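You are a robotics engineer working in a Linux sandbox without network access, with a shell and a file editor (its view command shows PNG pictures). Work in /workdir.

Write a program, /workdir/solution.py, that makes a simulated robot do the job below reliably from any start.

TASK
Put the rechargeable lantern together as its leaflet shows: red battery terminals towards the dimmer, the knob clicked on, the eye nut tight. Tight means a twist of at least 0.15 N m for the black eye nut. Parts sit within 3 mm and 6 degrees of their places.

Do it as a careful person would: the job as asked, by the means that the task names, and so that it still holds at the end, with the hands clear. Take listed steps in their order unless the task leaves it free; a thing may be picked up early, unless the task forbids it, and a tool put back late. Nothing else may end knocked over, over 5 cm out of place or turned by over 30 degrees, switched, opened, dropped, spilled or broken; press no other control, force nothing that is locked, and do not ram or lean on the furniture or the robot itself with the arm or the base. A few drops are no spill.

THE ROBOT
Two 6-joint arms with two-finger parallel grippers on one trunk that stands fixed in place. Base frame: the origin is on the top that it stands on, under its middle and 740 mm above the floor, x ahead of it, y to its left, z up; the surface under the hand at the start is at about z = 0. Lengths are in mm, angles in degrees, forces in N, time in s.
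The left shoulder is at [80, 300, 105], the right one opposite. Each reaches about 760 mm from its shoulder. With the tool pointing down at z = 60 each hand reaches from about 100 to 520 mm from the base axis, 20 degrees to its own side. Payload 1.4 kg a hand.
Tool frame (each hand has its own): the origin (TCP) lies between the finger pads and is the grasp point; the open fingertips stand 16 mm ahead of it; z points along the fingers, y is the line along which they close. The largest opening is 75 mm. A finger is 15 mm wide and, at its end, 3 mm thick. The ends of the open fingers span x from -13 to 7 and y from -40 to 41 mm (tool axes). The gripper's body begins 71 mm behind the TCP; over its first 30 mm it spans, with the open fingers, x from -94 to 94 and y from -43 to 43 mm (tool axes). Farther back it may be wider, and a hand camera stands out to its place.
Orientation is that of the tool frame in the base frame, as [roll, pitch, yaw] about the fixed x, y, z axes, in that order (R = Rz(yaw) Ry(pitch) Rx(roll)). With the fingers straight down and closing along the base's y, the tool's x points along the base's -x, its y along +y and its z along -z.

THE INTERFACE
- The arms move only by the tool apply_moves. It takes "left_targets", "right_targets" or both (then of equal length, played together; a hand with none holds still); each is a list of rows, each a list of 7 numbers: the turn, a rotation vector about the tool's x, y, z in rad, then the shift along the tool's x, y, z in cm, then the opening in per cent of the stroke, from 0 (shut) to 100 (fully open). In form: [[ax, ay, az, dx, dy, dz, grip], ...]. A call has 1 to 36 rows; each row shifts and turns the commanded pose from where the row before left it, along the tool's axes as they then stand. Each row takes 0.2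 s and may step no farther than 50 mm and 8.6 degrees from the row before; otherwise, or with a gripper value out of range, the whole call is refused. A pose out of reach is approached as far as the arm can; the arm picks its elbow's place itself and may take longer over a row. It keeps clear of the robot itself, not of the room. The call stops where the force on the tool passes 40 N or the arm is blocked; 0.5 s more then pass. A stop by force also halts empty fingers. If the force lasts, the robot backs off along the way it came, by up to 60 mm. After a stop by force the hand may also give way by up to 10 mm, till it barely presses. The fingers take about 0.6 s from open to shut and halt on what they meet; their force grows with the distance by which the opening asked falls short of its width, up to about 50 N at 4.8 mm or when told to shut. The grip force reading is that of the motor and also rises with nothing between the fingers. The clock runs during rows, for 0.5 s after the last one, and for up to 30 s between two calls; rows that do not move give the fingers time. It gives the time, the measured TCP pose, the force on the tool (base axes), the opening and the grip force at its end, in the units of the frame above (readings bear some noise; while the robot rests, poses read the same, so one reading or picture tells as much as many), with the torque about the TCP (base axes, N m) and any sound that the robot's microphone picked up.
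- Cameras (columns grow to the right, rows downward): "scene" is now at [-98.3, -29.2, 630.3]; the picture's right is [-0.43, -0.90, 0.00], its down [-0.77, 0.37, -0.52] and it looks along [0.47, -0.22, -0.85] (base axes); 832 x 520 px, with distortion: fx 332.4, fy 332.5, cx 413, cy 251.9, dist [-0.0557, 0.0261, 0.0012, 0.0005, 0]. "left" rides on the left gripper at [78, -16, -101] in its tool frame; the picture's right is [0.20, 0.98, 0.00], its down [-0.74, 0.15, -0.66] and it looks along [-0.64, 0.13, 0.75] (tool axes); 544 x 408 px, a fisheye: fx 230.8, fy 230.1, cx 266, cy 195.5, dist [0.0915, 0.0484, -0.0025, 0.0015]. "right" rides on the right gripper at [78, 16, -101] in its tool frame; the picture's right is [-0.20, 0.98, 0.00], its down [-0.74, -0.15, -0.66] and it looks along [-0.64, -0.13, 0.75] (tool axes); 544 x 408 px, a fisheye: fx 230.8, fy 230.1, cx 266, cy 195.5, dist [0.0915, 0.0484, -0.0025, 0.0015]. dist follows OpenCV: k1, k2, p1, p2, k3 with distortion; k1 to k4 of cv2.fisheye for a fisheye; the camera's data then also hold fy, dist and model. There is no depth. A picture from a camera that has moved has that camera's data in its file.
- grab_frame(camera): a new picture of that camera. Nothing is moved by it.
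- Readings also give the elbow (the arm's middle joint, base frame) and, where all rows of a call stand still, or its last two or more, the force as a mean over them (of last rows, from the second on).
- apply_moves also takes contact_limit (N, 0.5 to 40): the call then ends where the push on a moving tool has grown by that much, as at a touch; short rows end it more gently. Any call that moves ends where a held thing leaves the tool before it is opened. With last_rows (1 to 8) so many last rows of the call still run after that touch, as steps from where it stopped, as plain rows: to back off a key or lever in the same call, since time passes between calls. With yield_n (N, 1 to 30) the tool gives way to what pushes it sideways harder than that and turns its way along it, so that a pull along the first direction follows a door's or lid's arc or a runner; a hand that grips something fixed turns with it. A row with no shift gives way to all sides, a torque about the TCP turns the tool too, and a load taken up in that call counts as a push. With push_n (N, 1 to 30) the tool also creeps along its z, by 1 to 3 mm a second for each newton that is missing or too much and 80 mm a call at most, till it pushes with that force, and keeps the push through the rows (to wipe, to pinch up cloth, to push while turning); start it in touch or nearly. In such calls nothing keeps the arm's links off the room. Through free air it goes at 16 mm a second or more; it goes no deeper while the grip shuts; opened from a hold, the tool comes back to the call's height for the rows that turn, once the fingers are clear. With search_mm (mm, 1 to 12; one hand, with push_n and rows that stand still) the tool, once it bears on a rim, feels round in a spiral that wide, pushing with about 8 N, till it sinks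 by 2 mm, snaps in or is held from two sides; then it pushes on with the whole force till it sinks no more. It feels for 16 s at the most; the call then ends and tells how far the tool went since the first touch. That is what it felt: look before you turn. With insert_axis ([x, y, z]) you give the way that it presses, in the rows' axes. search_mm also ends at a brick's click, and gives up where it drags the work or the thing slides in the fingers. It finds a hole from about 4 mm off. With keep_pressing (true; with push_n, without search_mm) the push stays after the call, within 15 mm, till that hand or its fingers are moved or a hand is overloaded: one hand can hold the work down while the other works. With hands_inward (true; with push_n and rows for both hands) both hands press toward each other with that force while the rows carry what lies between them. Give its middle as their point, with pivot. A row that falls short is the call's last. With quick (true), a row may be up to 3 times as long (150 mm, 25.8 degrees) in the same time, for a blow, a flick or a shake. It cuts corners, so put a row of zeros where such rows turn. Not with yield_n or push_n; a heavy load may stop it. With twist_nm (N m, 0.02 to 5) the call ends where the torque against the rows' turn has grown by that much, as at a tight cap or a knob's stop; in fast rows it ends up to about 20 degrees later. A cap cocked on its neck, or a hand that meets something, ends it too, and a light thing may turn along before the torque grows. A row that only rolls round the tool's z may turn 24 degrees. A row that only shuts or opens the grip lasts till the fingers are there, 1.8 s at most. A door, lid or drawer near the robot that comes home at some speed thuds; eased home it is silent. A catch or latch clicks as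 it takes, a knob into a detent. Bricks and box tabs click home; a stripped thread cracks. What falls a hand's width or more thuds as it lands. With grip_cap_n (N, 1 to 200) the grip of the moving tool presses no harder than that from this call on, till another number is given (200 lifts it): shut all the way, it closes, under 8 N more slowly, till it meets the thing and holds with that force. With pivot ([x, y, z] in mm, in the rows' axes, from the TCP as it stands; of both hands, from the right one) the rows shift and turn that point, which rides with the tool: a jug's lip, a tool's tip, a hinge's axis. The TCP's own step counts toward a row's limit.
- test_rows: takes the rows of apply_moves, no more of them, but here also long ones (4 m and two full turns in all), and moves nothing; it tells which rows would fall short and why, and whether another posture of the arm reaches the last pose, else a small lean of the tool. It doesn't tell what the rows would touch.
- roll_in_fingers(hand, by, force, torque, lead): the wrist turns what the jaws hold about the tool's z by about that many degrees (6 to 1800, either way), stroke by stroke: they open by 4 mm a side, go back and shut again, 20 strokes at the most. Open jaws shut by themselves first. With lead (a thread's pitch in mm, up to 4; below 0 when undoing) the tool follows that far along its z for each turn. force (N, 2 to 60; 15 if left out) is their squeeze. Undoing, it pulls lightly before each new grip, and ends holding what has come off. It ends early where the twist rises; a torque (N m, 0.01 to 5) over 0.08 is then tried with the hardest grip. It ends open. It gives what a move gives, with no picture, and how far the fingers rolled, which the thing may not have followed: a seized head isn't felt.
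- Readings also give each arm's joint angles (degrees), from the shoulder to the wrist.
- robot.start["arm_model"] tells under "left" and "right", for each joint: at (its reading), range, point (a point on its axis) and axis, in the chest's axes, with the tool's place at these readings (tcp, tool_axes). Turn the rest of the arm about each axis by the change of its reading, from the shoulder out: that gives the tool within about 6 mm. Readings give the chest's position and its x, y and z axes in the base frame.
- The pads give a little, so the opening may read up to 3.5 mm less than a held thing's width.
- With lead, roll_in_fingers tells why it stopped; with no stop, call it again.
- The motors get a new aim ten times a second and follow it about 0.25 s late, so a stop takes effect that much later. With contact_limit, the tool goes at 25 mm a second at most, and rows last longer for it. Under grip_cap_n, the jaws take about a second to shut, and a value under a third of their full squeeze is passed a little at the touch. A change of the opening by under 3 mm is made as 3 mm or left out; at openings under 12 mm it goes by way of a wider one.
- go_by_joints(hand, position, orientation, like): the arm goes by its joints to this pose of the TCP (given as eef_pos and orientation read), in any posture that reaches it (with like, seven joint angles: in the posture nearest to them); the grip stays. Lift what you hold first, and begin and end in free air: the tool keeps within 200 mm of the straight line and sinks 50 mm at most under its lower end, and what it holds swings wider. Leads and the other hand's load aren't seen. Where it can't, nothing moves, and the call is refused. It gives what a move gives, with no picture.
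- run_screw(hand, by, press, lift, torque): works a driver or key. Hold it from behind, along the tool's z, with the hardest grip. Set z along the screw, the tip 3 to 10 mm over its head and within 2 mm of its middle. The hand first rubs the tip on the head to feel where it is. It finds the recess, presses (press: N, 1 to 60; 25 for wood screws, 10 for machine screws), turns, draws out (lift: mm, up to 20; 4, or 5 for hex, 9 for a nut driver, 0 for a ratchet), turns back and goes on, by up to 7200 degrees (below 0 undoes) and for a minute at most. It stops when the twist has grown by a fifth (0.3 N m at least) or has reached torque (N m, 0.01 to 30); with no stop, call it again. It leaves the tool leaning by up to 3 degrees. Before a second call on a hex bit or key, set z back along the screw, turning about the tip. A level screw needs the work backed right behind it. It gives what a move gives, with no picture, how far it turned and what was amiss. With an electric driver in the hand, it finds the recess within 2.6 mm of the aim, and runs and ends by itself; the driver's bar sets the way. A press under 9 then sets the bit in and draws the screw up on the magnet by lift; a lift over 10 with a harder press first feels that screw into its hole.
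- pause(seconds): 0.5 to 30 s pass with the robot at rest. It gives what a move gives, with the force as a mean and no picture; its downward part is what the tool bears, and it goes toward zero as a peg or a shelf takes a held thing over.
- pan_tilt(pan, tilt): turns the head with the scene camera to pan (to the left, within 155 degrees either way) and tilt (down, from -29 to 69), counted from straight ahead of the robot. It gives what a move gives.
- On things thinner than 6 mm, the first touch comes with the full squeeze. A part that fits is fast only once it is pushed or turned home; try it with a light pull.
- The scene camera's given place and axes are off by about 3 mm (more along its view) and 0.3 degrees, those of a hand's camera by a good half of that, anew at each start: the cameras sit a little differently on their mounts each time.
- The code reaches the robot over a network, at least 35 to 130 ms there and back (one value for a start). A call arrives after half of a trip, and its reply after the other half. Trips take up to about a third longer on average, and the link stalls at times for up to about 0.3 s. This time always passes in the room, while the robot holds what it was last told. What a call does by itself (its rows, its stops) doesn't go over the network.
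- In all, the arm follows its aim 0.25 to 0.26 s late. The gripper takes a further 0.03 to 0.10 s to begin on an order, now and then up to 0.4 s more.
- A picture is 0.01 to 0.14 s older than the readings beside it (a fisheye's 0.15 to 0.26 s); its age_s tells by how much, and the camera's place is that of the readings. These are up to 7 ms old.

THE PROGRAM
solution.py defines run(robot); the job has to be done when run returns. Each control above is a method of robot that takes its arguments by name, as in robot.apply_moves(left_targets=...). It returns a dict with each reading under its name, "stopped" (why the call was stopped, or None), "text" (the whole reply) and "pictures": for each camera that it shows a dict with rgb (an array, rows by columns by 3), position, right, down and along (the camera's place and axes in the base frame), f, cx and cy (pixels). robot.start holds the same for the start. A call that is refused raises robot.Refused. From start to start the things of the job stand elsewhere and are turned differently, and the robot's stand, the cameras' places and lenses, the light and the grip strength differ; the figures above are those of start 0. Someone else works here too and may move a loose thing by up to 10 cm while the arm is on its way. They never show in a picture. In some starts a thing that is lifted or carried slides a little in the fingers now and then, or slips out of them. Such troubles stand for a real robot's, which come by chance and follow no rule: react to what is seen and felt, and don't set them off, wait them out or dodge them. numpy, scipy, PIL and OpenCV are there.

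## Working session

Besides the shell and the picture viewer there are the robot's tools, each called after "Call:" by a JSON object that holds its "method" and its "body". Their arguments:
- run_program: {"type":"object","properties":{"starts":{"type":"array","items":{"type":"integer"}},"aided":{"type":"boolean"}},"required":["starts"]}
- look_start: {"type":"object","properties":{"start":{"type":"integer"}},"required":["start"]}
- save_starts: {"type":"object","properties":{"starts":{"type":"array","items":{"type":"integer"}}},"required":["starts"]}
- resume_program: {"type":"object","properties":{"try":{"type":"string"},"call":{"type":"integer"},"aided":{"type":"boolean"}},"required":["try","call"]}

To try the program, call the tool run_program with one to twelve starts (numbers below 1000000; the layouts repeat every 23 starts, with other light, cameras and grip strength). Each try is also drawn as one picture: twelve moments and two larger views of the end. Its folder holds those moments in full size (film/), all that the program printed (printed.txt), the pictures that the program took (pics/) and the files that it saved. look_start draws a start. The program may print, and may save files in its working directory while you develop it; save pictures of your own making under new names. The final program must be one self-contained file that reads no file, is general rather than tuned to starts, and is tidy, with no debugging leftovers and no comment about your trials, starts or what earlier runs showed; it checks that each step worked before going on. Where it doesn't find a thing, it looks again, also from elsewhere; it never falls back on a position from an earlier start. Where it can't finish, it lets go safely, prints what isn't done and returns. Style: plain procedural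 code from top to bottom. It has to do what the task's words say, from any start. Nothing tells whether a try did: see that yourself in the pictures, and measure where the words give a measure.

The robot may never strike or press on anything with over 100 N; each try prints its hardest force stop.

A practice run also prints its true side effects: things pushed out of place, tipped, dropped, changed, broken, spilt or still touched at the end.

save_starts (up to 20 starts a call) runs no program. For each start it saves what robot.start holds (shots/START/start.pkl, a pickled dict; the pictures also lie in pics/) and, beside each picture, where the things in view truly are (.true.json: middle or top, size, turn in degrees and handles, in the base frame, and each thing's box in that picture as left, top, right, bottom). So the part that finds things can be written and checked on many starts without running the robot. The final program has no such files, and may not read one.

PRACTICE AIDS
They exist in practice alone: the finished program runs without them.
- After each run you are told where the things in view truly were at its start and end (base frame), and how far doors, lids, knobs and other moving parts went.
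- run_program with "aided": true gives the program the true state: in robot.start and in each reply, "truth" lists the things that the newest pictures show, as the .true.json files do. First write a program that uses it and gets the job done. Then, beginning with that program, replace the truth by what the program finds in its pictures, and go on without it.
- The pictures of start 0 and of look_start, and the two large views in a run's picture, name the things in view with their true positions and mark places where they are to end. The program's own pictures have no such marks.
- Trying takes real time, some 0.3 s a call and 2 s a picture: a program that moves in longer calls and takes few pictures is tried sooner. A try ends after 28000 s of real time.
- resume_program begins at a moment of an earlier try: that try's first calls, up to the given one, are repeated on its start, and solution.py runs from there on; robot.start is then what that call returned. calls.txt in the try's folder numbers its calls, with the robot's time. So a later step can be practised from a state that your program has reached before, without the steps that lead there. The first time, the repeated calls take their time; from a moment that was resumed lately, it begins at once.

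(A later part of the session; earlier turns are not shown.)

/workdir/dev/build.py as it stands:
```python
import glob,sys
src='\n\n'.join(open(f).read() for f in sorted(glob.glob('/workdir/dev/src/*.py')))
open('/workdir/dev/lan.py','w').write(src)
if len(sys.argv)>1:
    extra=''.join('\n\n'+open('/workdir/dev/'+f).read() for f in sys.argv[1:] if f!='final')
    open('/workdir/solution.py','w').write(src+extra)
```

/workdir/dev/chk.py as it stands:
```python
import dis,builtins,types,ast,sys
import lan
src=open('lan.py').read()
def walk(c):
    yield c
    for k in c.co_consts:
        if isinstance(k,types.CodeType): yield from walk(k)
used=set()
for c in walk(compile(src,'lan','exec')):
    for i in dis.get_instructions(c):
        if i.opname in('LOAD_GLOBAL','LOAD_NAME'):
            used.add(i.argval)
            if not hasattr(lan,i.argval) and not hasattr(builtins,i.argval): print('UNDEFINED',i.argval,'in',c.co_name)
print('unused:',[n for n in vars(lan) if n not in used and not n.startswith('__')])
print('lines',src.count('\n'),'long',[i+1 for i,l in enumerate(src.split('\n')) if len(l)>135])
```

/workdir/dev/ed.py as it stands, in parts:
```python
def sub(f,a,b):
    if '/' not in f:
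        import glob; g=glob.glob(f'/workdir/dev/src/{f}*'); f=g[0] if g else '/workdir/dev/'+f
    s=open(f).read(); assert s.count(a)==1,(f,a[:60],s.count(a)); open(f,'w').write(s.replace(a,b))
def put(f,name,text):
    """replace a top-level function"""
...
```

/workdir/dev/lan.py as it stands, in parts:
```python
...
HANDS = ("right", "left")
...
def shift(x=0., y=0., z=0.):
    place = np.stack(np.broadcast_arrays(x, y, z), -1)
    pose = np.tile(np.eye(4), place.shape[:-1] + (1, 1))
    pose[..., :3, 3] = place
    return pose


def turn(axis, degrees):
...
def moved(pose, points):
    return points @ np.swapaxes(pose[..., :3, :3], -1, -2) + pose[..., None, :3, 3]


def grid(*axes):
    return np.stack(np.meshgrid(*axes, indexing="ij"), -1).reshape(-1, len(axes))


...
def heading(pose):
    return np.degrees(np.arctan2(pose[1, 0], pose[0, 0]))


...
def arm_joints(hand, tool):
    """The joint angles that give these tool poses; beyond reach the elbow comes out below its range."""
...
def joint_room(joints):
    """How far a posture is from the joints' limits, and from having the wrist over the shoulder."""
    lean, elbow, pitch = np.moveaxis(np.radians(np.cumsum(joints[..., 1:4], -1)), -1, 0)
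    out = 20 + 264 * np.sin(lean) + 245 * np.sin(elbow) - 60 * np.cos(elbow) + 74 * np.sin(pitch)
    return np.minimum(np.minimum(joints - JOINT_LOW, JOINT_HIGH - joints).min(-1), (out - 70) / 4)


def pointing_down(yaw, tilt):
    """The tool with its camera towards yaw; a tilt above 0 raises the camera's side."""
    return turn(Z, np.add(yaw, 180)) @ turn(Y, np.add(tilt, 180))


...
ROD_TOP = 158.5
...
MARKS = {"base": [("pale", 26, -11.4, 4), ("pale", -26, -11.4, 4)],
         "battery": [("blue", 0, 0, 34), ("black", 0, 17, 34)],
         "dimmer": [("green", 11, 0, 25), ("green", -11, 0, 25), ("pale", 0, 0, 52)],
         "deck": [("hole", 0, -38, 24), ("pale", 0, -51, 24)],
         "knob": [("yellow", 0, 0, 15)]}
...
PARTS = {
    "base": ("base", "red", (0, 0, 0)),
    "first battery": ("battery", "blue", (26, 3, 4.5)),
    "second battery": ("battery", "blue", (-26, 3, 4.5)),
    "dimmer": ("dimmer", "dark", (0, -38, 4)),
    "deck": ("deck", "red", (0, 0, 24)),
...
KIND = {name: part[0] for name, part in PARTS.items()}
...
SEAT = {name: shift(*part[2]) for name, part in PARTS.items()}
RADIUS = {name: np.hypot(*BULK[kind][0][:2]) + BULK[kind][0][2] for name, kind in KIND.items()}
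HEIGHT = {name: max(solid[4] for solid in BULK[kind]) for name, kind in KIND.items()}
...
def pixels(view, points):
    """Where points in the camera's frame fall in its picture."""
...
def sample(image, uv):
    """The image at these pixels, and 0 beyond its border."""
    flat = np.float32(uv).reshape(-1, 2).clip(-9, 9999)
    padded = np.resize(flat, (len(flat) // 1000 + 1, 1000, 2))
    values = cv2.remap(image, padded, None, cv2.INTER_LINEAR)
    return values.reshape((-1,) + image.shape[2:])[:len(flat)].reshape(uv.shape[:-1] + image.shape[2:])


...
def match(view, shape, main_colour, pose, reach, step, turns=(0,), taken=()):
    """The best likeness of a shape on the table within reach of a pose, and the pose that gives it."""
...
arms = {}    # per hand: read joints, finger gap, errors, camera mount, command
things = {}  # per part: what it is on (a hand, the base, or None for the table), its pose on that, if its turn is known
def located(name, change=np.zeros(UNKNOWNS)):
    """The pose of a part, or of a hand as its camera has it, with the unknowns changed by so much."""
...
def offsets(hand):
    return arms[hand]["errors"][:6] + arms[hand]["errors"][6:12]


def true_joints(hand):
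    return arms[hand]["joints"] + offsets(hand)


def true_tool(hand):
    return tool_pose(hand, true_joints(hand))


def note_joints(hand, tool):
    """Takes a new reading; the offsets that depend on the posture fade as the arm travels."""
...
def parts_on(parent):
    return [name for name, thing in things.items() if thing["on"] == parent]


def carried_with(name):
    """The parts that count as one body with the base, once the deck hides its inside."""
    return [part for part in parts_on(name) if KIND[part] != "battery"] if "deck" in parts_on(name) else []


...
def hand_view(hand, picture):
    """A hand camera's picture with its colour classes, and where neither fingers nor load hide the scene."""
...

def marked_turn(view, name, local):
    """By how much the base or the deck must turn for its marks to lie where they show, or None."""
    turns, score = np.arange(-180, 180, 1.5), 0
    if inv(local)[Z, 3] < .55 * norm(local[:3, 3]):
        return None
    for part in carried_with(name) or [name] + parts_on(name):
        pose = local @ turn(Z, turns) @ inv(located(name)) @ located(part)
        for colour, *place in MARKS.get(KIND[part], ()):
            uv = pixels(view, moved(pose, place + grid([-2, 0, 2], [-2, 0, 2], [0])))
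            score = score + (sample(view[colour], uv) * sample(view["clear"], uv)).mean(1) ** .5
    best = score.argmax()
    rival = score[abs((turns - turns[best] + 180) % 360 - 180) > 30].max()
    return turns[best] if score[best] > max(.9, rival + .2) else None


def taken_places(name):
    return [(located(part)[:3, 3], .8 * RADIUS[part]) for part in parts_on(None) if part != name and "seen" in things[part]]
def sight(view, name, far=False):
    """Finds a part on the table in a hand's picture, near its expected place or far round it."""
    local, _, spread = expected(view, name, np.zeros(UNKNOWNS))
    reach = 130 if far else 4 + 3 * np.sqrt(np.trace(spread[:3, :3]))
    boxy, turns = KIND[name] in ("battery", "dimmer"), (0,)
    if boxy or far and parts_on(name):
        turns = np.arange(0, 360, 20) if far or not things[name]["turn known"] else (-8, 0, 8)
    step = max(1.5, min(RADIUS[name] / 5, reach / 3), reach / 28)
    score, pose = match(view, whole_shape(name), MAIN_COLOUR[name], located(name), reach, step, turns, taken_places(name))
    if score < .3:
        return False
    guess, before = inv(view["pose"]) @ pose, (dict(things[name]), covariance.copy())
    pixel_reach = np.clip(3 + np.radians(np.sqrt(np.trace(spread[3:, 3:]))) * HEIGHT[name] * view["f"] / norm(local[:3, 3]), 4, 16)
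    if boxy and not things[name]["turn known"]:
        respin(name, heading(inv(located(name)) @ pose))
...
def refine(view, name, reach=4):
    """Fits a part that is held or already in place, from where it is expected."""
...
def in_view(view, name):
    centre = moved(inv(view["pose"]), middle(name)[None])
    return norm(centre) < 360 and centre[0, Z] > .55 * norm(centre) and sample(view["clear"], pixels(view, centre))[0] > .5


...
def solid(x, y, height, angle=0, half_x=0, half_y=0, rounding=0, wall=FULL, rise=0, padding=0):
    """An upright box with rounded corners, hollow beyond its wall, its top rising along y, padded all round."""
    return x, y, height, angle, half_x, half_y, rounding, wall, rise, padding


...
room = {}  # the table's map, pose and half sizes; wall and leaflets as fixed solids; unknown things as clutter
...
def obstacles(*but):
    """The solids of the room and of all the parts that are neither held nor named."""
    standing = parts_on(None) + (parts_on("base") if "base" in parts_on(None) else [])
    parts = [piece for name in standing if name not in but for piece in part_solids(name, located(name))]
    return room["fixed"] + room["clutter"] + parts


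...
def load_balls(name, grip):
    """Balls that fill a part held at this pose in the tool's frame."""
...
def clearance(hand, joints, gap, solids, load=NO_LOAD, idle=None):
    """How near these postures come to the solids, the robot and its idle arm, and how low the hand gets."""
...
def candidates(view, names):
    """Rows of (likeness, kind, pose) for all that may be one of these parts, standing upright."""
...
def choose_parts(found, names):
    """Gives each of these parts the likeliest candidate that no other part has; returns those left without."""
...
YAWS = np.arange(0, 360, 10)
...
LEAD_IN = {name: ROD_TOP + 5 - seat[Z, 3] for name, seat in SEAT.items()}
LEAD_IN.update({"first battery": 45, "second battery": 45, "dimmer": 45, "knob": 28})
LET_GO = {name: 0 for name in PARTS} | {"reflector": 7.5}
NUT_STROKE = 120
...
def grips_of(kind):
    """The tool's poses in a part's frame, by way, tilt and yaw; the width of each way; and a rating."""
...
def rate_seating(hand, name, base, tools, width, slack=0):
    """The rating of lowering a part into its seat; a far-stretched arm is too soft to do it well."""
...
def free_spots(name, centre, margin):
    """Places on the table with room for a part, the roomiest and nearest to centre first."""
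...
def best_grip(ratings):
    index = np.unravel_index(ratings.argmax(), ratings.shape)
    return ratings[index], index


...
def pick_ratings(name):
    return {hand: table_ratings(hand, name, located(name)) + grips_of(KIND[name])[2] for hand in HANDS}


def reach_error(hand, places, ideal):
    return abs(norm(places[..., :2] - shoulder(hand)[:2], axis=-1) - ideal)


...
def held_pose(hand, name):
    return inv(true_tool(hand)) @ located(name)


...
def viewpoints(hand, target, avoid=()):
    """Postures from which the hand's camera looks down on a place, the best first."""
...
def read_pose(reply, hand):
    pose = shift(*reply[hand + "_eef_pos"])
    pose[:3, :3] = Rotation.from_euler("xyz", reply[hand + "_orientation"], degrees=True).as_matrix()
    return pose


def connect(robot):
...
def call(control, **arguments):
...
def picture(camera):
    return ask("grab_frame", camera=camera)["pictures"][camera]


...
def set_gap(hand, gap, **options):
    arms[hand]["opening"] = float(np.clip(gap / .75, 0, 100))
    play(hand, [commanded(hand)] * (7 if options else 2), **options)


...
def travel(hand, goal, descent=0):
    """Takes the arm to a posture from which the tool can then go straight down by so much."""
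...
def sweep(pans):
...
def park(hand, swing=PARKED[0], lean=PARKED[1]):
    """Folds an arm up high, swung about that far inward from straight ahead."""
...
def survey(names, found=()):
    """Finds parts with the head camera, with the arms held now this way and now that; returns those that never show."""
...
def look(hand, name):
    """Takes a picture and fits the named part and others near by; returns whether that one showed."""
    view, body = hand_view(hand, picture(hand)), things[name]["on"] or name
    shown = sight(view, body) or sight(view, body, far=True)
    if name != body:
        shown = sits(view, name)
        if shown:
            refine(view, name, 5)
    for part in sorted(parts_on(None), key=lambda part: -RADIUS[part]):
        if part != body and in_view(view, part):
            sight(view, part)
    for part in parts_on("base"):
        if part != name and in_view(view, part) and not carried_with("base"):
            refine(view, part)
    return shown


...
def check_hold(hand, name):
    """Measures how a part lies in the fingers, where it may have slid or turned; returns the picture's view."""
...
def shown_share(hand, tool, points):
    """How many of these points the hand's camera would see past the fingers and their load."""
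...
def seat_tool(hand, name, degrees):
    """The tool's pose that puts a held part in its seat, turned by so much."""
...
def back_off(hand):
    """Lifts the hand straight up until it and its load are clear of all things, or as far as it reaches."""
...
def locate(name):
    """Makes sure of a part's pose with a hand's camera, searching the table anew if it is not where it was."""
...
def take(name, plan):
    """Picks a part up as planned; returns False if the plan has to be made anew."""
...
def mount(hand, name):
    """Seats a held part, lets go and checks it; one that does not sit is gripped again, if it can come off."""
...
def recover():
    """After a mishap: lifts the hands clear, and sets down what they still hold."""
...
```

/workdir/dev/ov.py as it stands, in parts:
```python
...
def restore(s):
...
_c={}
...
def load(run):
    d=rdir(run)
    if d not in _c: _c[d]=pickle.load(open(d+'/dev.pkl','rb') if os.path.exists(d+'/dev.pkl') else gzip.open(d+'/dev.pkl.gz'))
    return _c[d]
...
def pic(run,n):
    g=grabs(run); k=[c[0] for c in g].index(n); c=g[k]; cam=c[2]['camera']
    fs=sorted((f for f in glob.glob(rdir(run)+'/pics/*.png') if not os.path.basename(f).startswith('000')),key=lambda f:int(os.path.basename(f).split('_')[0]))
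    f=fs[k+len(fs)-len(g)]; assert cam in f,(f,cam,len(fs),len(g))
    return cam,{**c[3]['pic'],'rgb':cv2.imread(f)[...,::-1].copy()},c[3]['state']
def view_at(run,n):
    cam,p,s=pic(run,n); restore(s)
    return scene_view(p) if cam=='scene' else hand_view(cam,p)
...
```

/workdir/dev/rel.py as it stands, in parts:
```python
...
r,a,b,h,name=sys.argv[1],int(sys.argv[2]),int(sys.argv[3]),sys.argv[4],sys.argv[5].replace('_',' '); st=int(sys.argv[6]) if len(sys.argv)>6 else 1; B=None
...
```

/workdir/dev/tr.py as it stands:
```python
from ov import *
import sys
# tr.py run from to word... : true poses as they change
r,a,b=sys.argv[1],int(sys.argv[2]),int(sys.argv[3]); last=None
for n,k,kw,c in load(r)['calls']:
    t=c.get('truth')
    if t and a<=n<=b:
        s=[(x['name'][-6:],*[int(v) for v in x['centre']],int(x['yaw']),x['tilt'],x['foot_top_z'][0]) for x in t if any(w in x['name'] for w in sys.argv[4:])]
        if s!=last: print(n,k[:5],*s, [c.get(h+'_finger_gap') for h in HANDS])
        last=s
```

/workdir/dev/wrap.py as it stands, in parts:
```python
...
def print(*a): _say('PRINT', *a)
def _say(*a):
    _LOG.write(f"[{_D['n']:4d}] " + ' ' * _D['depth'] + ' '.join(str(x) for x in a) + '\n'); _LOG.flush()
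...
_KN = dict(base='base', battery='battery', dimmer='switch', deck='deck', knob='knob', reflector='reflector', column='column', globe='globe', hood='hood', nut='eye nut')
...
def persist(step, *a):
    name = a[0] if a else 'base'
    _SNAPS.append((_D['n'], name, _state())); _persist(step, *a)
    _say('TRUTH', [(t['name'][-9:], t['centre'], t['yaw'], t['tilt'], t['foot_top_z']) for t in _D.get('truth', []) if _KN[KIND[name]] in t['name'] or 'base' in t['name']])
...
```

View /workdir/tmp/o.png

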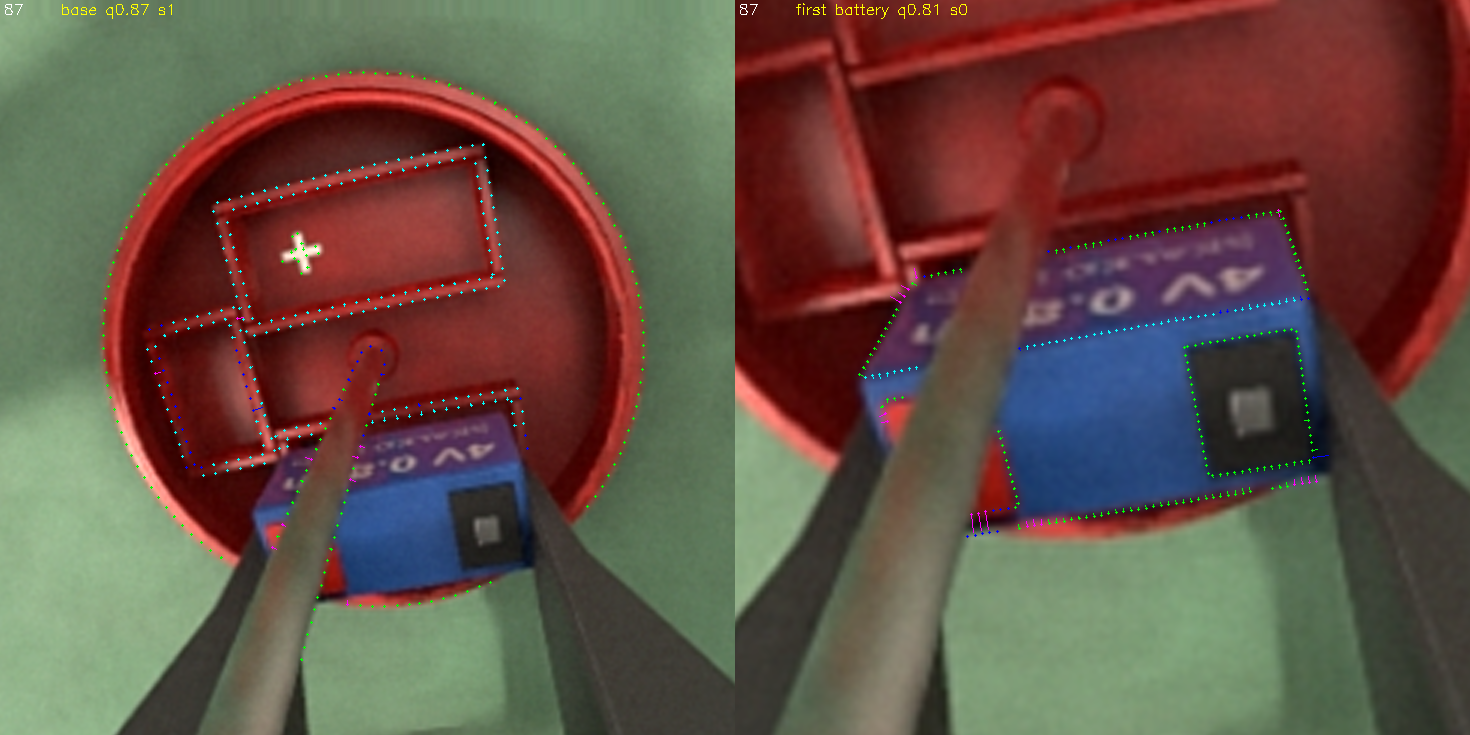

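```bash
cd /workdir/dev; python3 rel.py 22_105 88 112 right first_battery | sed 's/  */ /g; s/base.*hand/hand/'; echo; SKIP='park\(|^ |travel|sight' ./lg 22_103 389 402 | cut -c1-200;  python3 rel.py 22_103 394 470 right reflector 5 | sed 's/  */ /g'
```

```text
88 d [-2. -0.9] foot 13.5 yaw 0 tilt 1 hand [-3.3 0.9 49.9] F [-1 1 0]
89 d [-0.1 1.4] foot 14.5 yaw 0 tilt 0 hand [-2.4 3.7 51. ] F [ 3 2 -1]
90 d [-0.1 1.4] foot 14.5 yaw 0 tilt 0 hand [-2.5 2.7 50.5] F [ 0 -2 0]
91 d [-0.6 -0.8] foot 14.5 yaw 0 tilt 0 hand [-2.5 1. 50.3] F [-1 -2 -1]
92 d [-2. -0.9] foot 11.5 yaw 0 tilt 0 hand [-2.6 1. 47.6] F [0 0 0]
93 d [-2. -0.9] foot 9.5 yaw 0 tilt 1 hand [-3.3 1.2 45.8] F [-1 -1 2]
94 d [-2. -0.9] foot 9.5 yaw 0 tilt 1 hand [-2.3 1.4 45.3] F [-1 0 3]
95 d [-2.6 -3.1] foot 9.5 yaw 1 tilt 1 hand [-4.4 -0.9 46. ] F [-1 -3 -1]
96 d [-1.9 -2.3] foot 9.5 yaw 1 tilt 1 hand [-2.8 -0.5 44.9] F [-3 -2 4]
97 d [-0.5 -2.2] foot 9.5 yaw 0 tilt 1 hand [-1.3 -0.2 46.6] F [ 0 2 -1]
98 d [-0.5 -2.2] foot 9.5 yaw 0 tilt 0 hand [-2.4 0.7 45.2] F [0 1 4]
99 d [-0.5 -2.2] foot 9.5 yaw 0 tilt 1 hand [-1.5 -0.3 45.8] F [ 0 0 -1]
100 d [-0.5 -2.2] foot 9.5 yaw -1 tilt 1 hand [-3. 0.6 45.3] F [0 0 3]
101 d [-1. -4.4] foot 9.5 yaw 1 tilt 1 hand [-3.8 -1.8 46. ] F [-1 -3 -2]
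102 d [-1.8 -3.7] foot 9.5 yaw 1 tilt 1 hand [-4.1 -0.7 45.1] F [-1 -2 2]
103 d [-1.9 -2.3] foot 9.5 yaw 0 tilt 1 hand [-2.5 -0.2 46.4] F [ 0 1 -2]
104 d [-1.9 -2.3] foot 9.5 yaw 0 tilt 1 hand [-2.3 -0.1 45.2] F [0 2 4]
105 d [-0.6 -0.8] foot 9.5 yaw -1 tilt 1 hand [-1.8 1.1 46.7] F [ 1 3 -1]
106 d [ 0. -0.] foot 9.5 yaw -2 tilt 0 hand [-2.3 2.3 46.1] F [1 3 4]
107 d [-1.8 -3.7] foot 10.5 yaw 1 tilt 1 hand [-3.9 -1.3 46.5] F [ 0 -2 -1]
108 d [-1.2 -3. ] foot 9.5 yaw 1 tilt 1 hand [-3.7 -0.6 45.2] F [0 0 5]
109 d [-1.2 -3. ] foot 9.5 yaw 1 tilt 1 hand [-1.8 -1.5 45.6] F [-3 -3 -2]
110 d [-1.2 -3. ] foot 9.5 yaw 1 tilt 1 hand [-3.2 -0.4 45.4] F [0 0 4]
111 d [-2.7 -1.7] foot 9.5 yaw -2 tilt 0 hand [-3.7 0.2 46.3] F [1 3 0]
112 d [-2.7 -1.7] foot 9.5 yaw -2 tilt 0 hand [-4.5 0.9 45.3] F [0 0 3]

[ 389] -> 190.0 
[ 389] line_up(right,reflector,190.0)
[ 390] settle(right,<368.5,-153.3,79.4,85>,2,[-1, 0, 17]) err [ 0.03 1.48 -0.04] [0.31 0.38 0.01]
[ 391] check_hold(right,reflector) -> right q0.91 s0 d[-0.03 -0.04 0.15 0.08 0.08 0. ] held [-1.36 -0.04 16.81] mid [ 369.2 -147.32 69.46] yaw 135 tilt 0.4 TRUE [385.0, -
[ 391] refine(right,base) -> True q0.68 s3 <368.7,-148.7,0.0,-55>
[ 395] settle(right,<368.2,-153.4,77.3,85>,0.8,[-1, 0, 17]) err [ 0.01 0.35 -0.33] [ 0.04 0.02 -0.1 ]
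[ 395] -> <368.2,-153.4,63.3,85> 
[ 395] push_in(right,reflector,<368.2,-153.4,63.3,85>)
[ 395] feel_in(right,reflector,<368.2,-153.4,63.3,85>,11,0.5,0)
[ 395] sink(right,<368.2,-153.4,63.3,85>,14){'slack': 5} -> True h 13.7
[ 396] glide(right,<368.2,-153.4,74.4,85>,4){'free': False} err [ 0.19 -0.32 1.64] [-0.13 0. 0.08]
[ 397] glide(right,<368.2,-153.4,71.9,85>,4){'free': False} err [0.37 0.65 0.85] [0.01 0.11 0. ]
[ 398] glide(right,<368.2,-153.4,69.4,85>,4){'free': False} err [0.36 0.27 2.46] [0.01 0.11 0. ]
[ 398] sink(right,<368.2,-153.4,63.3,85>,5,2.5) -> False h 8.6
[ 400] glide(right,<368.2,-153.9,68.8,85>,4){'free': False} err [0.23 0.53 3.29] [0.01 0.12 0. ]
[ 402] glide(right,<368.6,-152.9,68.8,85>,4){'free': False} err [-0.26 0.86 3.04] [0.07 0.2 0.1 ]
394 d [0.6 0.8] foot 10.0 yaw -100 tilt 1 base [381, -148] -55 hand [ 4.4 1.2 32.8] F [-1 -1 -1]
399 d [0.6 0.8] foot 6.0 yaw -100 tilt 1 base [382, -148] -55 hand [ 4. 0.7 29.8] F [0 1 0]
404 d [0.6 0.8] foot 6.0 yaw -100 tilt 2 base [382, -148] -55 hand [ 2.7 0.9 28.7] F [-1 -1 4]
409 d [1.4 0.2] foot 7.0 yaw -100 tilt 1 base [382, -148] -55 hand [ 4.5 0.7 31.1] F [ 2 2 -1]
414 d [0.6 0.8] foot 6.0 yaw -100 tilt 2 base [382, -148] -55 hand [ 3.2 0.7 28.8] F [0 0 3]
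419 d [0.6 0.8] foot 8.0 yaw -100 tilt 1 base [382, -148] -55 hand [ 4.5 0.8 31.9] F [ 1 4 -1]
424 d [0.6 0.8] foot 6.0 yaw -100 tilt 1 base [382, -148] -55 hand [ 2.6 1.2 28.5] F [1 0 4]
429 d [ 0.2 -1.4] foot 7.0 yaw -100 tilt 1 base [382, -148] -55 hand [ 3.4 -1.2 30.7] F [1 2 0]
434 d [0.6 0.8] foot 6.0 yaw -100 tilt 1 base [382, -148] -55 hand [ 1.8 1.5 28.2] F [ 0 -1 4]
439 d [ 0.8 -0.6] foot 7.0 yaw -100 tilt 1 base [382, -148] -55 hand [ 2.8 0.2 30.4] F [3 3 1]
444 d [0.6 0.8] foot 5.0 yaw -100 tilt 1 base [382, -148] -55 hand [ 1.8 1.4 27.7] F [3 0 6]
449 d [ 0.8 -0.6] foot 6.0 yaw -101 tilt 1 base [382, -148] -55 hand [ 2. -0.1 30.2] F [1 1 1]
454 d [0.6 0.8] foot 5.0 yaw -101 tilt 1 base [382, -148] -55 hand [ 2.6 1.4 28. ] F [ 1 -1 4]
459 d [0.6 0.8] foot 6.0 yaw -101 tilt 1 base [382, -148] -55 hand [ 2.1 1.7 29.7] F [ 1 0 -3]
464 d [0.6 0.8] foot 6.0 yaw -100 tilt 1 base [382, -148] -55 hand [ 3.5 1. 28. ] F [-1 -2 4]
469 d [0.6 0.8] foot 6.0 yaw -100 tilt 1 base [382, -148] -55 hand [ 2.8 1.4 28.9] F [-1 -3 0]
```

```bash
cd /workdir/dev; cat > pe.py <<'E'
from ov import *
import re, ov
# perception error of held part relative to base at first push_in: estimate - truth in (tool x horizontal, tool y, z)
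KN=dict(base='lantern base', battery='battery', dimmer='switch', deck='deck', knob='knob', reflector='reflector', column='column', globe='globe', hood='hood', nut='eye nut')
CZ=dict(battery=17.3,dimmer=27,deck=17.6,knob=7.5,reflector=6.5,column=32,globe=42,hood=13.5,nut=15)
rows=[]
for d in sorted(glob.glob(f'/workdir/runs/{int(sys.argv[1]):03d}_*')):
    Ls=open(d+'/log.txt').read().split('\n'); calls=load(d)['calls']; by={c[0]:c for c in calls}; done=set(); out=[]
    for i,l in enumerate(Ls):
        if 'mount(' in l: done=set()
        m=re.match(r'\[ *(\d+)\]( +)push_in\((\w+),([\w ]+),',l)
        if not m or m[4] in done: continue
        n,h,name=int(m[1]),m[3],m[4]; done.add(name)
        g=max(c[0] for c in calls if c[1]=='grab_frame' and c[0]<=n)
        cam,p,s=pic(d,g); restore(s); L.picture=lambda c,p=p: p
        try: refine(check_hold(h,name),'base')
        except Trouble: continue
        errs=[]; B=None
        for k in range(g-8,n+5):
            c=by.get(k); t=c and c[3].get('truth')
            if t: B=([x for x in t if 'lantern base' in x['name']] or [B])[0]
            if k<g or not t or h+'_eef_pos' not in c[3] or not B: continue
            P=[x for x in t if KN[KIND[name]] in x['name']]
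            if not P: continue
            q=min(P,key=lambda x:norm(np.array(x['centre'])-c[3][h+'_eef_pos']))
            note_joints(h,read_pose(c[3],h)); T=true_tool(h)
            est=moved(inv(located('base'))@located(name),np.array([[0,0,CZ[KIND[name]]]]))[0]
            tru=moved(inv(shift(*B['centre'][:2])@turn(Z,B['yaw'])),np.array([q['centre']]))[0]
            dd=located('base')[:3,:3]@(est-tru); y=T[:2,1]/norm(T[:2,1]); x=np.array([-y[1],y[0]])
            errs.append([dd[:2]@x,dd[:2]@y,dd[2]])
        if errs and norm(np.mean(errs,0))<20: e=np.mean(errs,0); rows.append((KIND[name],*e)); out.append(f"{KIND[name][:4]}({e[0]:.1f},{e[1]:.1f},{e[2]:.1f})")
    print(d[-3:],*out[:11]); ov._c.clear()
for k in CZ:
    a=np.array([r[1:] for r in rows if r[0]==k])
    if len(a): print(k,len(a),a.mean(0).round(1),a.std(0).round(1))
E
time python3 pe.py 22
```

```text
100 batt(0.3,0.3,-1.1) batt(-0.6,-0.7,-1.7) dimm(-1.8,-0.9,-4.4) deck(-0.1,0.6,-1.7) deck(0.4,0.1,-1.8) deck(0.2,-0.4,-2.3) deck(1.2,-1.3,-2.6) deck(1.4,-1.2,-2.4) deck(1.9,-0.1,-2.7) deck(1.7,-1.2,-1.5) deck(1.8,-1.1,-3.2)
101 batt(0.1,0.1,0.7) batt(0.6,0.0,-1.0) dimm(-0.4,-0.6,-0.8)
102 batt(-0.7,0.3,-0.3)
103 batt(0.4,-0.4,-1.3) batt(-1.1,-0.7,-0.6) dimm(-0.4,0.2,-0.6) deck(1.0,-0.8,-1.1) knob(0.1,-2.3,-2.4) refl(0.2,-1.1,3.0) refl(1.2,-1.1,2.4) colu(0.9,0.8,0.6) glob(-0.4,0.6,0.2) hood(-0.7,1.0,1.4)
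104 batt(-0.6,-0.1,0.6)
105 batt(-0.7,0.2,-1.5) batt(0.7,0.2,-2.1)
106 batt(0.6,0.2,0.2) batt(0.7,-0.5,-1.5) dimm(-1.7,-0.0,-0.9) deck(1.7,-0.4,0.8) knob(-1.4,-0.2,-0.5) refl(0.5,-1.3,2.3) colu(-1.2,-0.1,-0.3) glob(-2.5,0.3,-0.9) hood(-0.9,-0.8,1.7)
107
108 batt(-1.4,-0.1,0.2) batt(-0.0,-0.0,-0.2) dimm(-0.8,-1.0,0.0) dimm(0.3,0.3,-0.5) deck(-1.9,-1.9,2.4) knob(1.0,-0.4,-0.8) refl(1.4,0.2,2.2) colu(1.3,-1.2,1.2) glob(-0.2,-0.6,-0.1) hood(1.0,-1.3,2.4)
111 batt(-0.9,-0.3,-0.4) batt(-0.1,2.3,-0.3) dimm(-2.1,-0.1,-1.8) deck(-1.1,0.2,1.4) knob(-1.4,1.6,0.6) refl(-0.0,-0.4,2.4) colu(1.0,0.5,1.1) glob(-1.4,-1.3,-0.8) hood(-0.6,-0.7,0.9)
112 batt(-0.5,-0.2,-1.1) batt(-0.2,-0.8,-1.5) dimm(-2.2,0.7,-1.1) deck(0.8,-1.4,-0.2) knob(-1.1,-0.1,-2.2) refl(-0.4,-1.1,1.4) colu(1.0,0.5,0.6) glob(-1.2,0.2,-0.1) hood(-2.0,-1.9,0.7)
t47 batt(-0.3,-0.1,-1.6) batt(-0.4,0.9,-0.4) dimm(-2.3,-0.7,-1.3) deck(0.0,-0.3,-1.3) knob(-1.3,-0.3,-3.2) refl(0.5,-0.7,0.9) colu(-7.6,-0.6,-5.6) glob(-0.5,0.2,-0.2) hood(-0.5,0.2,1.3)
battery 20 [-0.2  0.  -0.7] [0.6 0.7 0.8]
dimmer 9 [-1.3 -0.2 -1.3] [0.9 0.5 1.2]
deck 15 [ 0.7 -0.7 -1.3] [1.1 0.7 1.6]
knob 6 [-0.7 -0.3 -1.4] [0.9 1.1 1.3]
reflector 7 [ 0.5 -0.8  2.1] [0.6 0.5 0.6]
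column 6 [-0.7 -0.  -0.4] [3.2 0.7 2.4]
globe 6 [-1.  -0.1 -0.3] [0.8 0.6 0.4]
hood 6 [-0.6 -0.6  1.4] [0.9 1.  0.6]
real	0m27.478s
user	0m52.813s
sys	0m0.291s
```

```bash
cd /workdir/dev; SKIP='glide|sink|^ |sight|refine|-> True $|look' ./lg 22_102 125 165 | grep -v "TROUBLE in [ampsrb]" | cut -c1-170; python3 tr.py 22_102 150 165 battery; echo; SKIP='glide|sink|^ |sight|refine|-> True $|look' ./lg 22_106 790 808 | cut -c1-170; echo;  SKIP='glide|sink|^ |sight|refine|-> True $|look' ./lg 22_103 848 885 | grep -v "TROUBLE in [amsrb]"| cut -c1-170 | head -20; echo; SKIP='glide|sink|^ |sight|refine|-> True $|look' ./lg 22_101 545 551 | grep -v "TROUBLE in [amsrb]"| cut -c1-170; python3 tr.py 22_101 543 553 deck base
```

```text
[ 127] travel(right,[-100, 10, 70, 80, 90, 0]) miss [ 0.27 0.13 -0.26 0.22 0.17 -0.52]
[ 127] examine(left,second battery)
[ 130] travel(left,[81, -20, 118, 82, 90, 36]) miss [ 0.08 0.3 -0.41 0.24 -0.34 0.28]
[ 133] travel(left,[125, -20, 128, 73, 90, -40]) miss [-0.31 -0.08 -0.07 0.62 -0.42 -0.07]
[ 136] travel(left,[73, 9, 113, 82, 85, 12]) miss [-0.06 -0.31 0.59 -0.52 -0.14 -0.03]
[ 139] travel(left,[116, -26, 121, 84, 90, -64]) miss [ 0.17 0.41 0.16 -0.39 0.05 0.07]
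[ 143] travel(left,[76, -25, 121, 84, 90, 61]) miss [-0.66 0.22 -0.04 0.11 0.09 -0.22]
[ 144] -> True errors [-0.26 0.49 -0.14 0.73 2.88 2.73] [-1.97 0.02 0.81 -0.11 -0.1 0.02]
[ 144] plan_part(second battery,10)
[ 144] -> (right,(0,7,27),<240.0,-40.0,0.0,0>) tilt -25
[ 144] park(left)
[ 147] travel(left,[-100, -15, 50, 80, 90, 0]) miss [ 0.31 0.06 -0.37 0.07 0.13 -0.05]
[ 147] pick(right,second battery,(0,7,27))
[ 148] set_gap(right,35) gap 34.6 force 0.0
[ 151] travel(right,[91, 28, 78, 49, 87, -6],55) miss [ 0.05 -0.96 0.47 0.26 0.18 0.26]
[ 154] settle(right,<46.8,158.4,59.7,-82>,2) err [ 0.81 0.21 -0.45] [-0.05 0.03 0.13]
[ 156] settle(right,<46.9,158.5,34.7,-82>,1.1) err [0.89 0.37 0.3 ] [ 0.12 -0.15 0.05]
[ 158] set_gap(right,0){'grip_cap_n': 35} gap 21.7 force 30.1
[ 159] !! stopped in row 11 (right hand): the held thing left the tool; the commanded pose is now the measured one
[ 159] PRINT Trying again: the right hand was stopped: stopped in row 11 (right hand): the held thing left the tool; the commanded pose is now the measured one.
[ 159] recover()
[ 160] let_go(right)
[ 162] set_gap(right,6.5) gap 5.9 force 0.1
[ 162] back_off(right)
[ 163] !! right hand out of reach, approached as far as the arm can: row 6 (row 6: the arm would meet the other arm; short by 5.0 mm and 0.0 degrees)
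[ 163] PRINT Trying again: the right hand was stopped: out of reach.
[ 163] recover()
[ 164] back_off(right)
[ 165] !! right hand out of reach, approached as far as the arm can: row 2 (row 2: the arm would meet the other arm; short by 7.0 mm and 0.0 degrees)
[ 165] PRINT Trying again: the right hand was stopped: out of reach.
[ 165] recover()
150 apply ('attery', 45, 160, 17, 7, 0, 0.0) ('attery', 344, -435, 21, 58, 0, 4.0) [34.6, 74.9]
158 apply ('attery', 46, 160, 17, 7, 0, 0.0) ('attery', 344, -435, 21, 58, 0, 4.0) [21.7, 74.9]
159 apply ('attery', 53, 159, 17, 0, 0, 0.0) ('attery', 344, -435, 21, 58, 0, 4.0) [0.0, 74.9]

[ 792] turn_nut(right,<-2.2,4.4,18.5,120>,()) -> ((0.0,0.1,0.1,0.1,0.1,0.1),-0.1) [0.04 0.06 0.09 0.06 0.08 0.08 0.06 0.06] z 174.9 [([189.0, -111.0, 173.0], 117.0, 0)]
[ 792] -> <0.0,0.0,157.5,0> 
[ 792] let_go(right)
[ 794] set_gap(right,33.5) gap 33.1 force 0.0
[ 795] examine(right,nut)
[ 797] travel(right,[73, -31, 104, 76, 116, 36]) miss [-0.39 -0.14 -0.1 -0.77 -0.42 -0.33]
[ 798] sits(right,nut) -> True q0.87 s1 d[ 0.51 -0.56 -0.36 1.72 -0.56 0.3 ] [ -0. -0. 157.5] tilt [-0. 0.]
[ 798] -> True errors [ 2.58 -0.13 -0.17 -4.07 1.19 -2.56] [ 0.24 1.27 -1.03 -0.15 -0.02 -0.07]
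[ 798] tighten()
[ 798] park(right)
[ 801] travel(right,[-100, 10, 70, 80, 90, 0]) miss [ 1.58 -0.11 0.25 1.11 0.53 1.12]
[ 801] examine(left,base)
[ 804] travel(left,[45, 27, 67, 87, 65, 90]) miss [ 0.27 -0.14 0.41 -0.14 0.56 -0.01]
[ 805] -> True errors [-2.22 1.79 -1.36 3.41 2.38 0.29] [-2.32 0.75 1.74 0.05 -0.19 0.15]
[ 806] set_gap(left,38) gap 38.2 force 0.0
[ 806] TROUBLE in travel no free way for the left hand
[ 806] TROUBLE in tighten no free way for the left hand
[ 806] TROUBLE in place_part no free way for the left hand
[ 806] PRINT Trying again: no free way for the left hand.
[ 806] recover()
[ 807] back_off(right)

[ 849] settle(right,<707.5,-255.6,58.5,160>,2) err [-0.51 -1.2 0.55] [0.1 0.09 0.21]
[ 854] settle(right,<706.9,-256.3,33.5,160>,1.1) err [ 0.76 -0.01 0.97] [-0.15 -0.28 -0.07]
[ 856] set_gap(right,0){'grip_cap_n': 35} gap 26.2 force 31.2
[ 856] TROUBLE in pick the right hand cannot reach that far
[ 856] TROUBLE in place_part the right hand cannot reach that far
[ 856] PRINT Trying again: the right hand cannot reach that far.
[ 856] recover()
[ 857] back_off(right)
[ 858] put_down(right,hood,<380.0,-320.0,0.0,0>)
[ 860] !! stopped in row 7 (right hand): the held thing left the tool; the commanded pose is now the measured one
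[ 860] TROUBLE in travel the right hand was stopped: stopped in row 7 (right hand): the held thing left the tool; the commanded pose is now the measured one
[ 860] TROUBLE in put_down the right hand was stopped: stopped in row 7 (right hand): the held thing left the tool; the commanded pose is now the measured one
[ 860] PRINT Trying again: the right hand was stopped: stopped in row 7 (right hand): the held thing left the tool; the commanded pose is now the measured one.
[ 860] recover()
[ 861] let_go(right)
[ 863] set_gap(right,6.5) gap 6.0 force 0.1
[ 863] back_off(right)
[ 865] back_off(left)
[ 866] place_part(hood)
[ 866] locate(hood)

[ 545] -> False 
[ 545] TROUBLE in place_part the base does not show
[ 545] PRINT Trying again: the base does not show.
[ 545] recover()
[ 546] back_off(right)
[ 547] put_down(right,deck,<320.0,-120.0,0.0,60>)
[ 549] travel(right,[48, 23, 88, 78, 102, -52],55) miss [ 0.11 -0.09 -0.29 0.04 0.3 0.14]
[ 550] check_hold(right,deck) -> right q0.94 s0 d[ 0.04 -0.04 -0.04 0.15 -0.02 0.13] held [-6.72 0.43 40.46] mid [ 321.01 -119.08 74.35] yaw 60 tilt 0.4 TRUE [326.0, -117
[ 551] !! stopped in row 10 (right hand): the force on the tool passed its limit at 40 N (the readings are from after the stop); the commanded pose is now the measured on
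[ 551] TROUBLE in put_down the right hand was stopped: stopped in row 10 (right hand): the force on the tool passed its limit at 40 N (the readings are from after the sto
[ 551] PRINT Trying again: the right hand was stopped: stopped in row 10 (right hand): the force on the tool passed its limit at 40 N (the readings are from after the sto
[ 551] recover()
543 apply ('n base', 301, -492, 79, -131, 0, 0.0) ('n deck', 352, -544, 181, 48, 2, 162.0) [26.9, 35.4]
546 apply ('n base', 301, -492, 79, -131, 0, 0.0) ('n deck', 352, -544, 181, 48, 2, 161.0) [26.9, 35.4]
549 apply ('n base', 301, -492, 79, -131, 0, 0.0) ('n deck', 326, -117, 75, 60, 1, 56.0) [26.9, 35.4]
551 apply ('n base', 301, -492, 79, -131, 0, 0.0) ('n deck', 326, -117, 18, 60, 0, 0.0) [8.5, 35.4]
```

```bash
cd /workdir/dev; cat ed.py util.py; python3 - <<'E'
import sys; sys.path.insert(0,'/workdir/dev')
from ov import *
for r,n,hand,name in (('22_111',94,'left','first battery'),('22_101',314,'right','deck')):
    v=view_at(r,n)
    above=shift(z=LEAD_IN[name])@seat_tool(hand,name,0)
    rim = moved(turn(Z, np.arange(0, 360, 20)), np.array([[RADIUS["base"], 0, 22.]]))[:, 0]
    rise = ROD_TOP + 5 - SEAT[name][Z, 3] - LEAD_IN[name]
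    steps = grid([0, -50, 50, -100, 100], [0, -50, 50, -100, 100], np.unique([0, rise]))
    tools = shift(*steps.T) @ above; joints = arm_joints(hand, tools)
    near = clearance(hand, joints, arms[hand]["gap"], obstacles(), load_balls(name, held_pose(hand, name)))[0]
    sh=np.array([shown_share(hand,t,moved(located('base'),rim)) for t in tools]); jr=joint_room(joints-offsets(hand))
    print([(steps[i].astype(int).tolist(),round(sh[i],2),int(near[i]),int(jr[i])) for i in range(len(steps)) if i==0 or (jr[i]>2 and near[i]>min(8,near[0]))])
v=view_at('22_106',805); hand='left'
(poses,), (width,), (rating,) = grips_of("nut")
R=[rating + rate_seating(h, "nut", located("base"), poses, width, 1) for h in HANDS]; print([x.max() for x in R])
g=poses[best_grip(R[1])[1]]; grip = turn(Z, heading(located("base")) + NUT_STROKE / 2) @ shift(z=2) @ g
q=arm_joints(hand, shift(*located("nut")[:3, 3] + [0, 0, 35]) @ grip); print(q,true_joints(hand),clearance(hand,q[None],38,obstacles()),joint_room(q-offsets(hand)))
for d in (-60,0,60): print(arm_joints(hand,located('base')@SEAT['nut']@turn(Z,d)@g))
E
```

```text
def sub(f,a,b):
    if '/' not in f:
        import glob; g=glob.glob(f'/workdir/dev/src/{f}*'); f=g[0] if g else '/workdir/dev/'+f
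    s=open(f).read(); assert s.count(a)==1,(f,a[:60],s.count(a)); open(f,'w').write(s.replace(a,b))
def put(f,name,text):
    """replace a top-level function"""
    import glob,re; f=glob.glob(f'/workdir/dev/src/{f}*')[0]; s=open(f).read()
    m=re.search(r'^def '+name+r'\(.*?(?=^\S|\Z)',s[0:],re.S|re.M)
    i=s.index('def '+name+'('); 
    m=re.compile(r'\n\n\n(?=\S)').search(s,i); j=m.start() if m else len(s.rstrip('\n'))
    if text.strip(): s=s[:i]+text.strip('\n')+s[j:]
    else: s=(s[:i].rstrip('\n')+s[j:])
    open(f,'w').write(s)
import lan as L, pickle, json, glob, numpy as np, cv2, time
from lan import *
from mont import montage,label,crop
np.set_printoptions(precision=2,suppress=True,linewidth=170)
TRUE={'lantern base':'base','blue battery':'battery','dimmer switch':'dimmer','lantern deck':'deck','reflector ring':'reflector','lamp column':'column','clear globe':'globe','lantern hood':'hood','black eye nut':'nut','yellow dimmer knob':'knob','lantern leaflet':'leaflet'}
def read_tool(r,h):
    T=shift(*r[h+'_eef_pos']);T[:3,:3]=Rotation.from_euler('xyz',r[h+'_orientation'],degrees=True).as_matrix();return T
def fake_init(r):
    table_shades.clear();things.clear();covariance[:]=0;room.clear()
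    for h in HANDS:
        arms[h]=dict(joints=arm_joints(h,read_tool(r,h)),gap=r[h+'_finger_gap'],errors=np.zeros(18),barred=[]);doubt(h,ARM_SPREAD)
        if 'pictures' in r: arms[h]['mount']=inv(read_tool(r,h))@camera_pose(r['pictures'][h])
def layout(s):
    d={}
    for f in glob.glob(f'/workdir/shots/{s%23}/pics/*.true.json'):
        for t in json.load(open(f))['things']:
            if t['name'] in TRUE: d[t['name'],tuple(t['centre'])]=t
    return [(TRUE[t['name']],shift(*t['centre'][:2])@turn(Z,t['yaw'])) for t in d.values()]
def draw(im,view,shape,pose,col=(255,255,0)):
    uv=pixels(view,moved(inv(view['pose'])@pose,shape[0].reshape(-1,3)))
    cv2.polylines(im,[cv2.convexHull(np.int32(uv.clip(-2000,2000)))],True,col,1)
[([0, 0, 0], np.float64(0.78), 12, 46), ([0, 0, 114], np.float64(0.44), 16, 51), ([0, -50, 114], np.float64(0.0), 14, 53), ([0, 50, 0], np.float64(0.72), 22, 39), ([0, 50, 114], np.float64(0.67), 61, 45), ([0, -100, 114], np.float64(0.0), 58, 53), ([0, 100, 0], np.float64(0.33), 54, 34), ([0, 100, 114], np.float64(1.0), 82, 36), ([-50, 0, 0], np.float64(0.83), 18, 40), ([-50, 0, 114], np.float64(0.5), 31, 49), ([-50, -50, 114], np.float64(0.17), 30, 55), ([-50, 50, 0], np.float64(0.67), 26, 33), ([-50, 50, 114], np.float64(0.78), 68, 38), ([-50, -100, 0], np.float64(0.44), 9, 60), ([-50, -100, 114], np.float64(0.0), 66, 56), ([-50, 100, 0], np.float64(0.39), 56, 27), ([-50, 100, 114], np.float64(1.0), 83, 27), ([50, 0, 0], np.float64(0.89), 19, 54), ([50, 0, 114], np.float64(0.33), 25, 48), ([50, -50, 114], np.float64(0.0), 24, 50), ([50, 50, 0], np.float64(0.78), 24, 47), ([50, 50, 114], np.float64(0.56), 65, 44), ([50, -100, 114], np.float64(0.0), 63, 49), ([50, 100, 0], np.float64(0.56), 62, 43), ([50, 100, 114], np.float64(1.0), 81, 37),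 ([-100, 0, 0], np.float64(1.0), 31, 36), ([-100, 0, 114], np.float64(0.5), 76, 44), ([-100, -50, 0], np.float64(0.67), 31, 46), ([-100, -50, 114], np.float64(0.28), 75, 56), ([-100, 50, 0], np.float64(0.78), 39, 29), ([-100, 50, 114], np.float64(1.0), 87, 32), ([-100, -100, 0], np.float64(0.39), 34, 57), ([-100, -100, 114], np.float64(0.0), 90, 57), ([-100, 100, 0], np.float64(0.67), 29, 21), ([-100, 100, 114], np.float64(1.0), 71, 21), ([100, 0, 0], np.float64(0.83), 26, 51), ([100, 0, 114], np.float64(0.28), 69, 44), ([100, -50, 0], np.float64(0.5), 26, 55), ([100, -50, 114], np.float64(0.0), 68, 45), ([100, 50, 0], np.float64(1.0), 46, 47), ([100, 50, 114], np.float64(0.5), 83, 40), ([100, -100, 0], np.float64(0.28), 44, 58), ([100, -100, 114], np.float64(0.0), 84, 44), ([100, 100, 0], np.float64(1.0), 81, 43), ([100, 100, 114], np.float64(0.94), 79, 34)]
[([0, 0, 0], np.float64(0.0), 32, 10), ([-50, 50, 0], np.float64(0.28), 15, 3), ([50, -50, 0], np.float64(0.22), 16, 7), ([50, 50, 0], np.float64(0.44), 16, 4), ([-100, 0, 0], np.float64(0.33), 40, 2), ([100, 0, 0], np.float64(0.56), 41, 5), ([100, -50, 0], np.float64(0.5), 52, 7), ([100, -100, 0], np.float64(0.44), 59, 3)]
[np.float64(29.37170323218598), np.float64(31.156168744329886)]
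[ 79.18  35.74  37.25  94.52 122.96  67.84] [45.01 26.76 67.12 86.43 65.54 89.67] (array([13.44]), array([197.73])) -3.107510817081746
[ 63.49  25.46  64.31  73.17  58.75 -59.32]
[71.69 12.1  84.53 48.36 92.18  3.43]
[ 79.11  29.19  58.28  79.92 122.78  67.8 ]
```

```bash
cd /workdir/dev; cp -r src src_022; python3 - <<'E'
from ed import *
put('40','marked_turn','''
def marked_turn(view, name, local):
    """By how much the base or the deck must turn for its marks to lie where they show; None if another turn may fit too."""
    turns, score, hidden = np.arange(-180, 180, 1.5), 0, 0
    if inv(local)[Z, 3] < .55 * norm(local[:3, 3]):
        return None
    for part in carried_with(name) or [name] + parts_on(name):
        pose = local @ turn(Z, turns) @ inv(located(name)) @ located(part)
        for colour, *place in MARKS.get(KIND[part], ()):
            uv = pixels(view, moved(pose, place + grid([-2, 0, 2], [-2, 0, 2], [0])))
            score = score + (sample(view[colour], uv) * sample(view["clear"], uv)).mean(1) ** .5
            hidden = np.maximum(hidden, 1 - sample(view["clear"], uv).mean(1))
    best = score.argmax()
    rival = (score + .6 * hidden)[abs((turns - turns[best] + 180) % 360 - 180) > 30].max()
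    return turns[best] if score[best] > max(.9, rival + .2) else None
''')
sub('40','''    if boxy or far and parts_on(name):
''','''    if boxy:
''')
sub('80','''shown = sight(view, body) or sight(view, body, far=True)''','''shown = sight(view, body) or body == "base" and refine(view, body, 6) or sight(view, body, far=True)''')
sub('60','''"dimmer": 45, "knob": 28})''','''"dimmer": 45, "knob": 28, "nut": 25})''')
E
cat > exp.py <<'E'
def _truth(name):
    t = [t for t in _D.get('truth', []) if _KN[KIND[name]] in t['name']]
    return t
def _main(robot):
    connect(robot)
    found = [find for view in sweep((-50, 0, 50)) for find in candidates(view, PARTS)]
    choose_parts(found, list(PARTS)); survey(list(PARTS), found)
    persist(place_base)
    rng = np.random.default_rng(int(abs(robot.start['right_eef_pos'][0]) * 10))
    order = ['first battery', 'second battery', 'dimmer', 'knob', 'nut', 'column', 'globe', 'reflector', 'hood', 'deck']
    inbase = [['first battery'], ['dimmer'], ['second battery', 'dimmer']][rng.integers(3)]
    for name in order:
        try:
            locate(name)
            picks = pick_ratings(name); hand = max(HANDS, key=lambda h: picks[h].max() - 30 * (not arms[h]['calibrated']))
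            if not arms[hand]['calibrated']: continue
            if not take(name, (hand, best_grip(picks[hand])[1], None)): continue
            if name in inbase:
                goal = shift(*moved(located('base'), np.array([[-28, rng.uniform(-20, 20), 50]]))[0] - located(name)[:3, 3]) @ true_tool(hand)
                travel(hand, arm_joints(hand, goal))
            else:
                spot = free_spots(name, lambda p: reach_error(hand, p, 330), 45)[0]
                tools = shift(z=75 + HEIGHT[name] / 2) @ spot @ pointing_down(YAWS, 0) @ turn(X, 75 if name in ('hood', 'deck', 'reflector', 'knob', 'nut') else 50)
                q = arm_joints(hand, tools); ok = np.minimum(np.minimum(*clearance(hand, q, arms[hand]['gap'], obstacles())), joint_room(q)).clip(-99, 15) + rng.uniform(0, 3, len(q))
                travel(hand, q[ok.argmax()])
            where = located(name)[:3, 3]
            set_gap(hand, 75); call('pause', seconds=3); things.pop(name)
            back_off(hand)
            for p in viewpoints(hand, where * [1, 1, 0] + [0, 0, 40])[:1]: travel(hand, p)
            hand_view(hand, picture(hand))
            ts = _truth(name)
            if not ts: continue
            t = min(ts, key=lambda t: norm(t['centre'] - where)); visited = []
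            _say('FALLEN', name, t['centre'], t['yaw'], t['tilt'], t['foot_top_z'], where)
            room['clutter'].append(solid(*t['centre'][:2], t['foot_top_z'][1], rounding=max(RADIUS[name], HEIGHT[name] / 2)))
            for _ in range(3):
                p = viewpoints(hand, np.array(t['centre']), visited)[0]; travel(hand, p); visited.append(p)
                v = hand_view(hand, picture(hand)); _say('SHOT', name)
                for part in parts_on(None):
                    if in_view(v, part): sight(v, part)
        except (Trouble, Stuck, IndexError) as e:
            _say('PRINT', repr(e)); recover()
    for h in HANDS: park(h, -120)
    sweep((-50, 0, 50))
E
python3 build.py && python3 build.py wrap.py exp.py && python3 chk.py
```

```text
unused: ['run']
lines 2082 long [1128, 1314, 1858]
```

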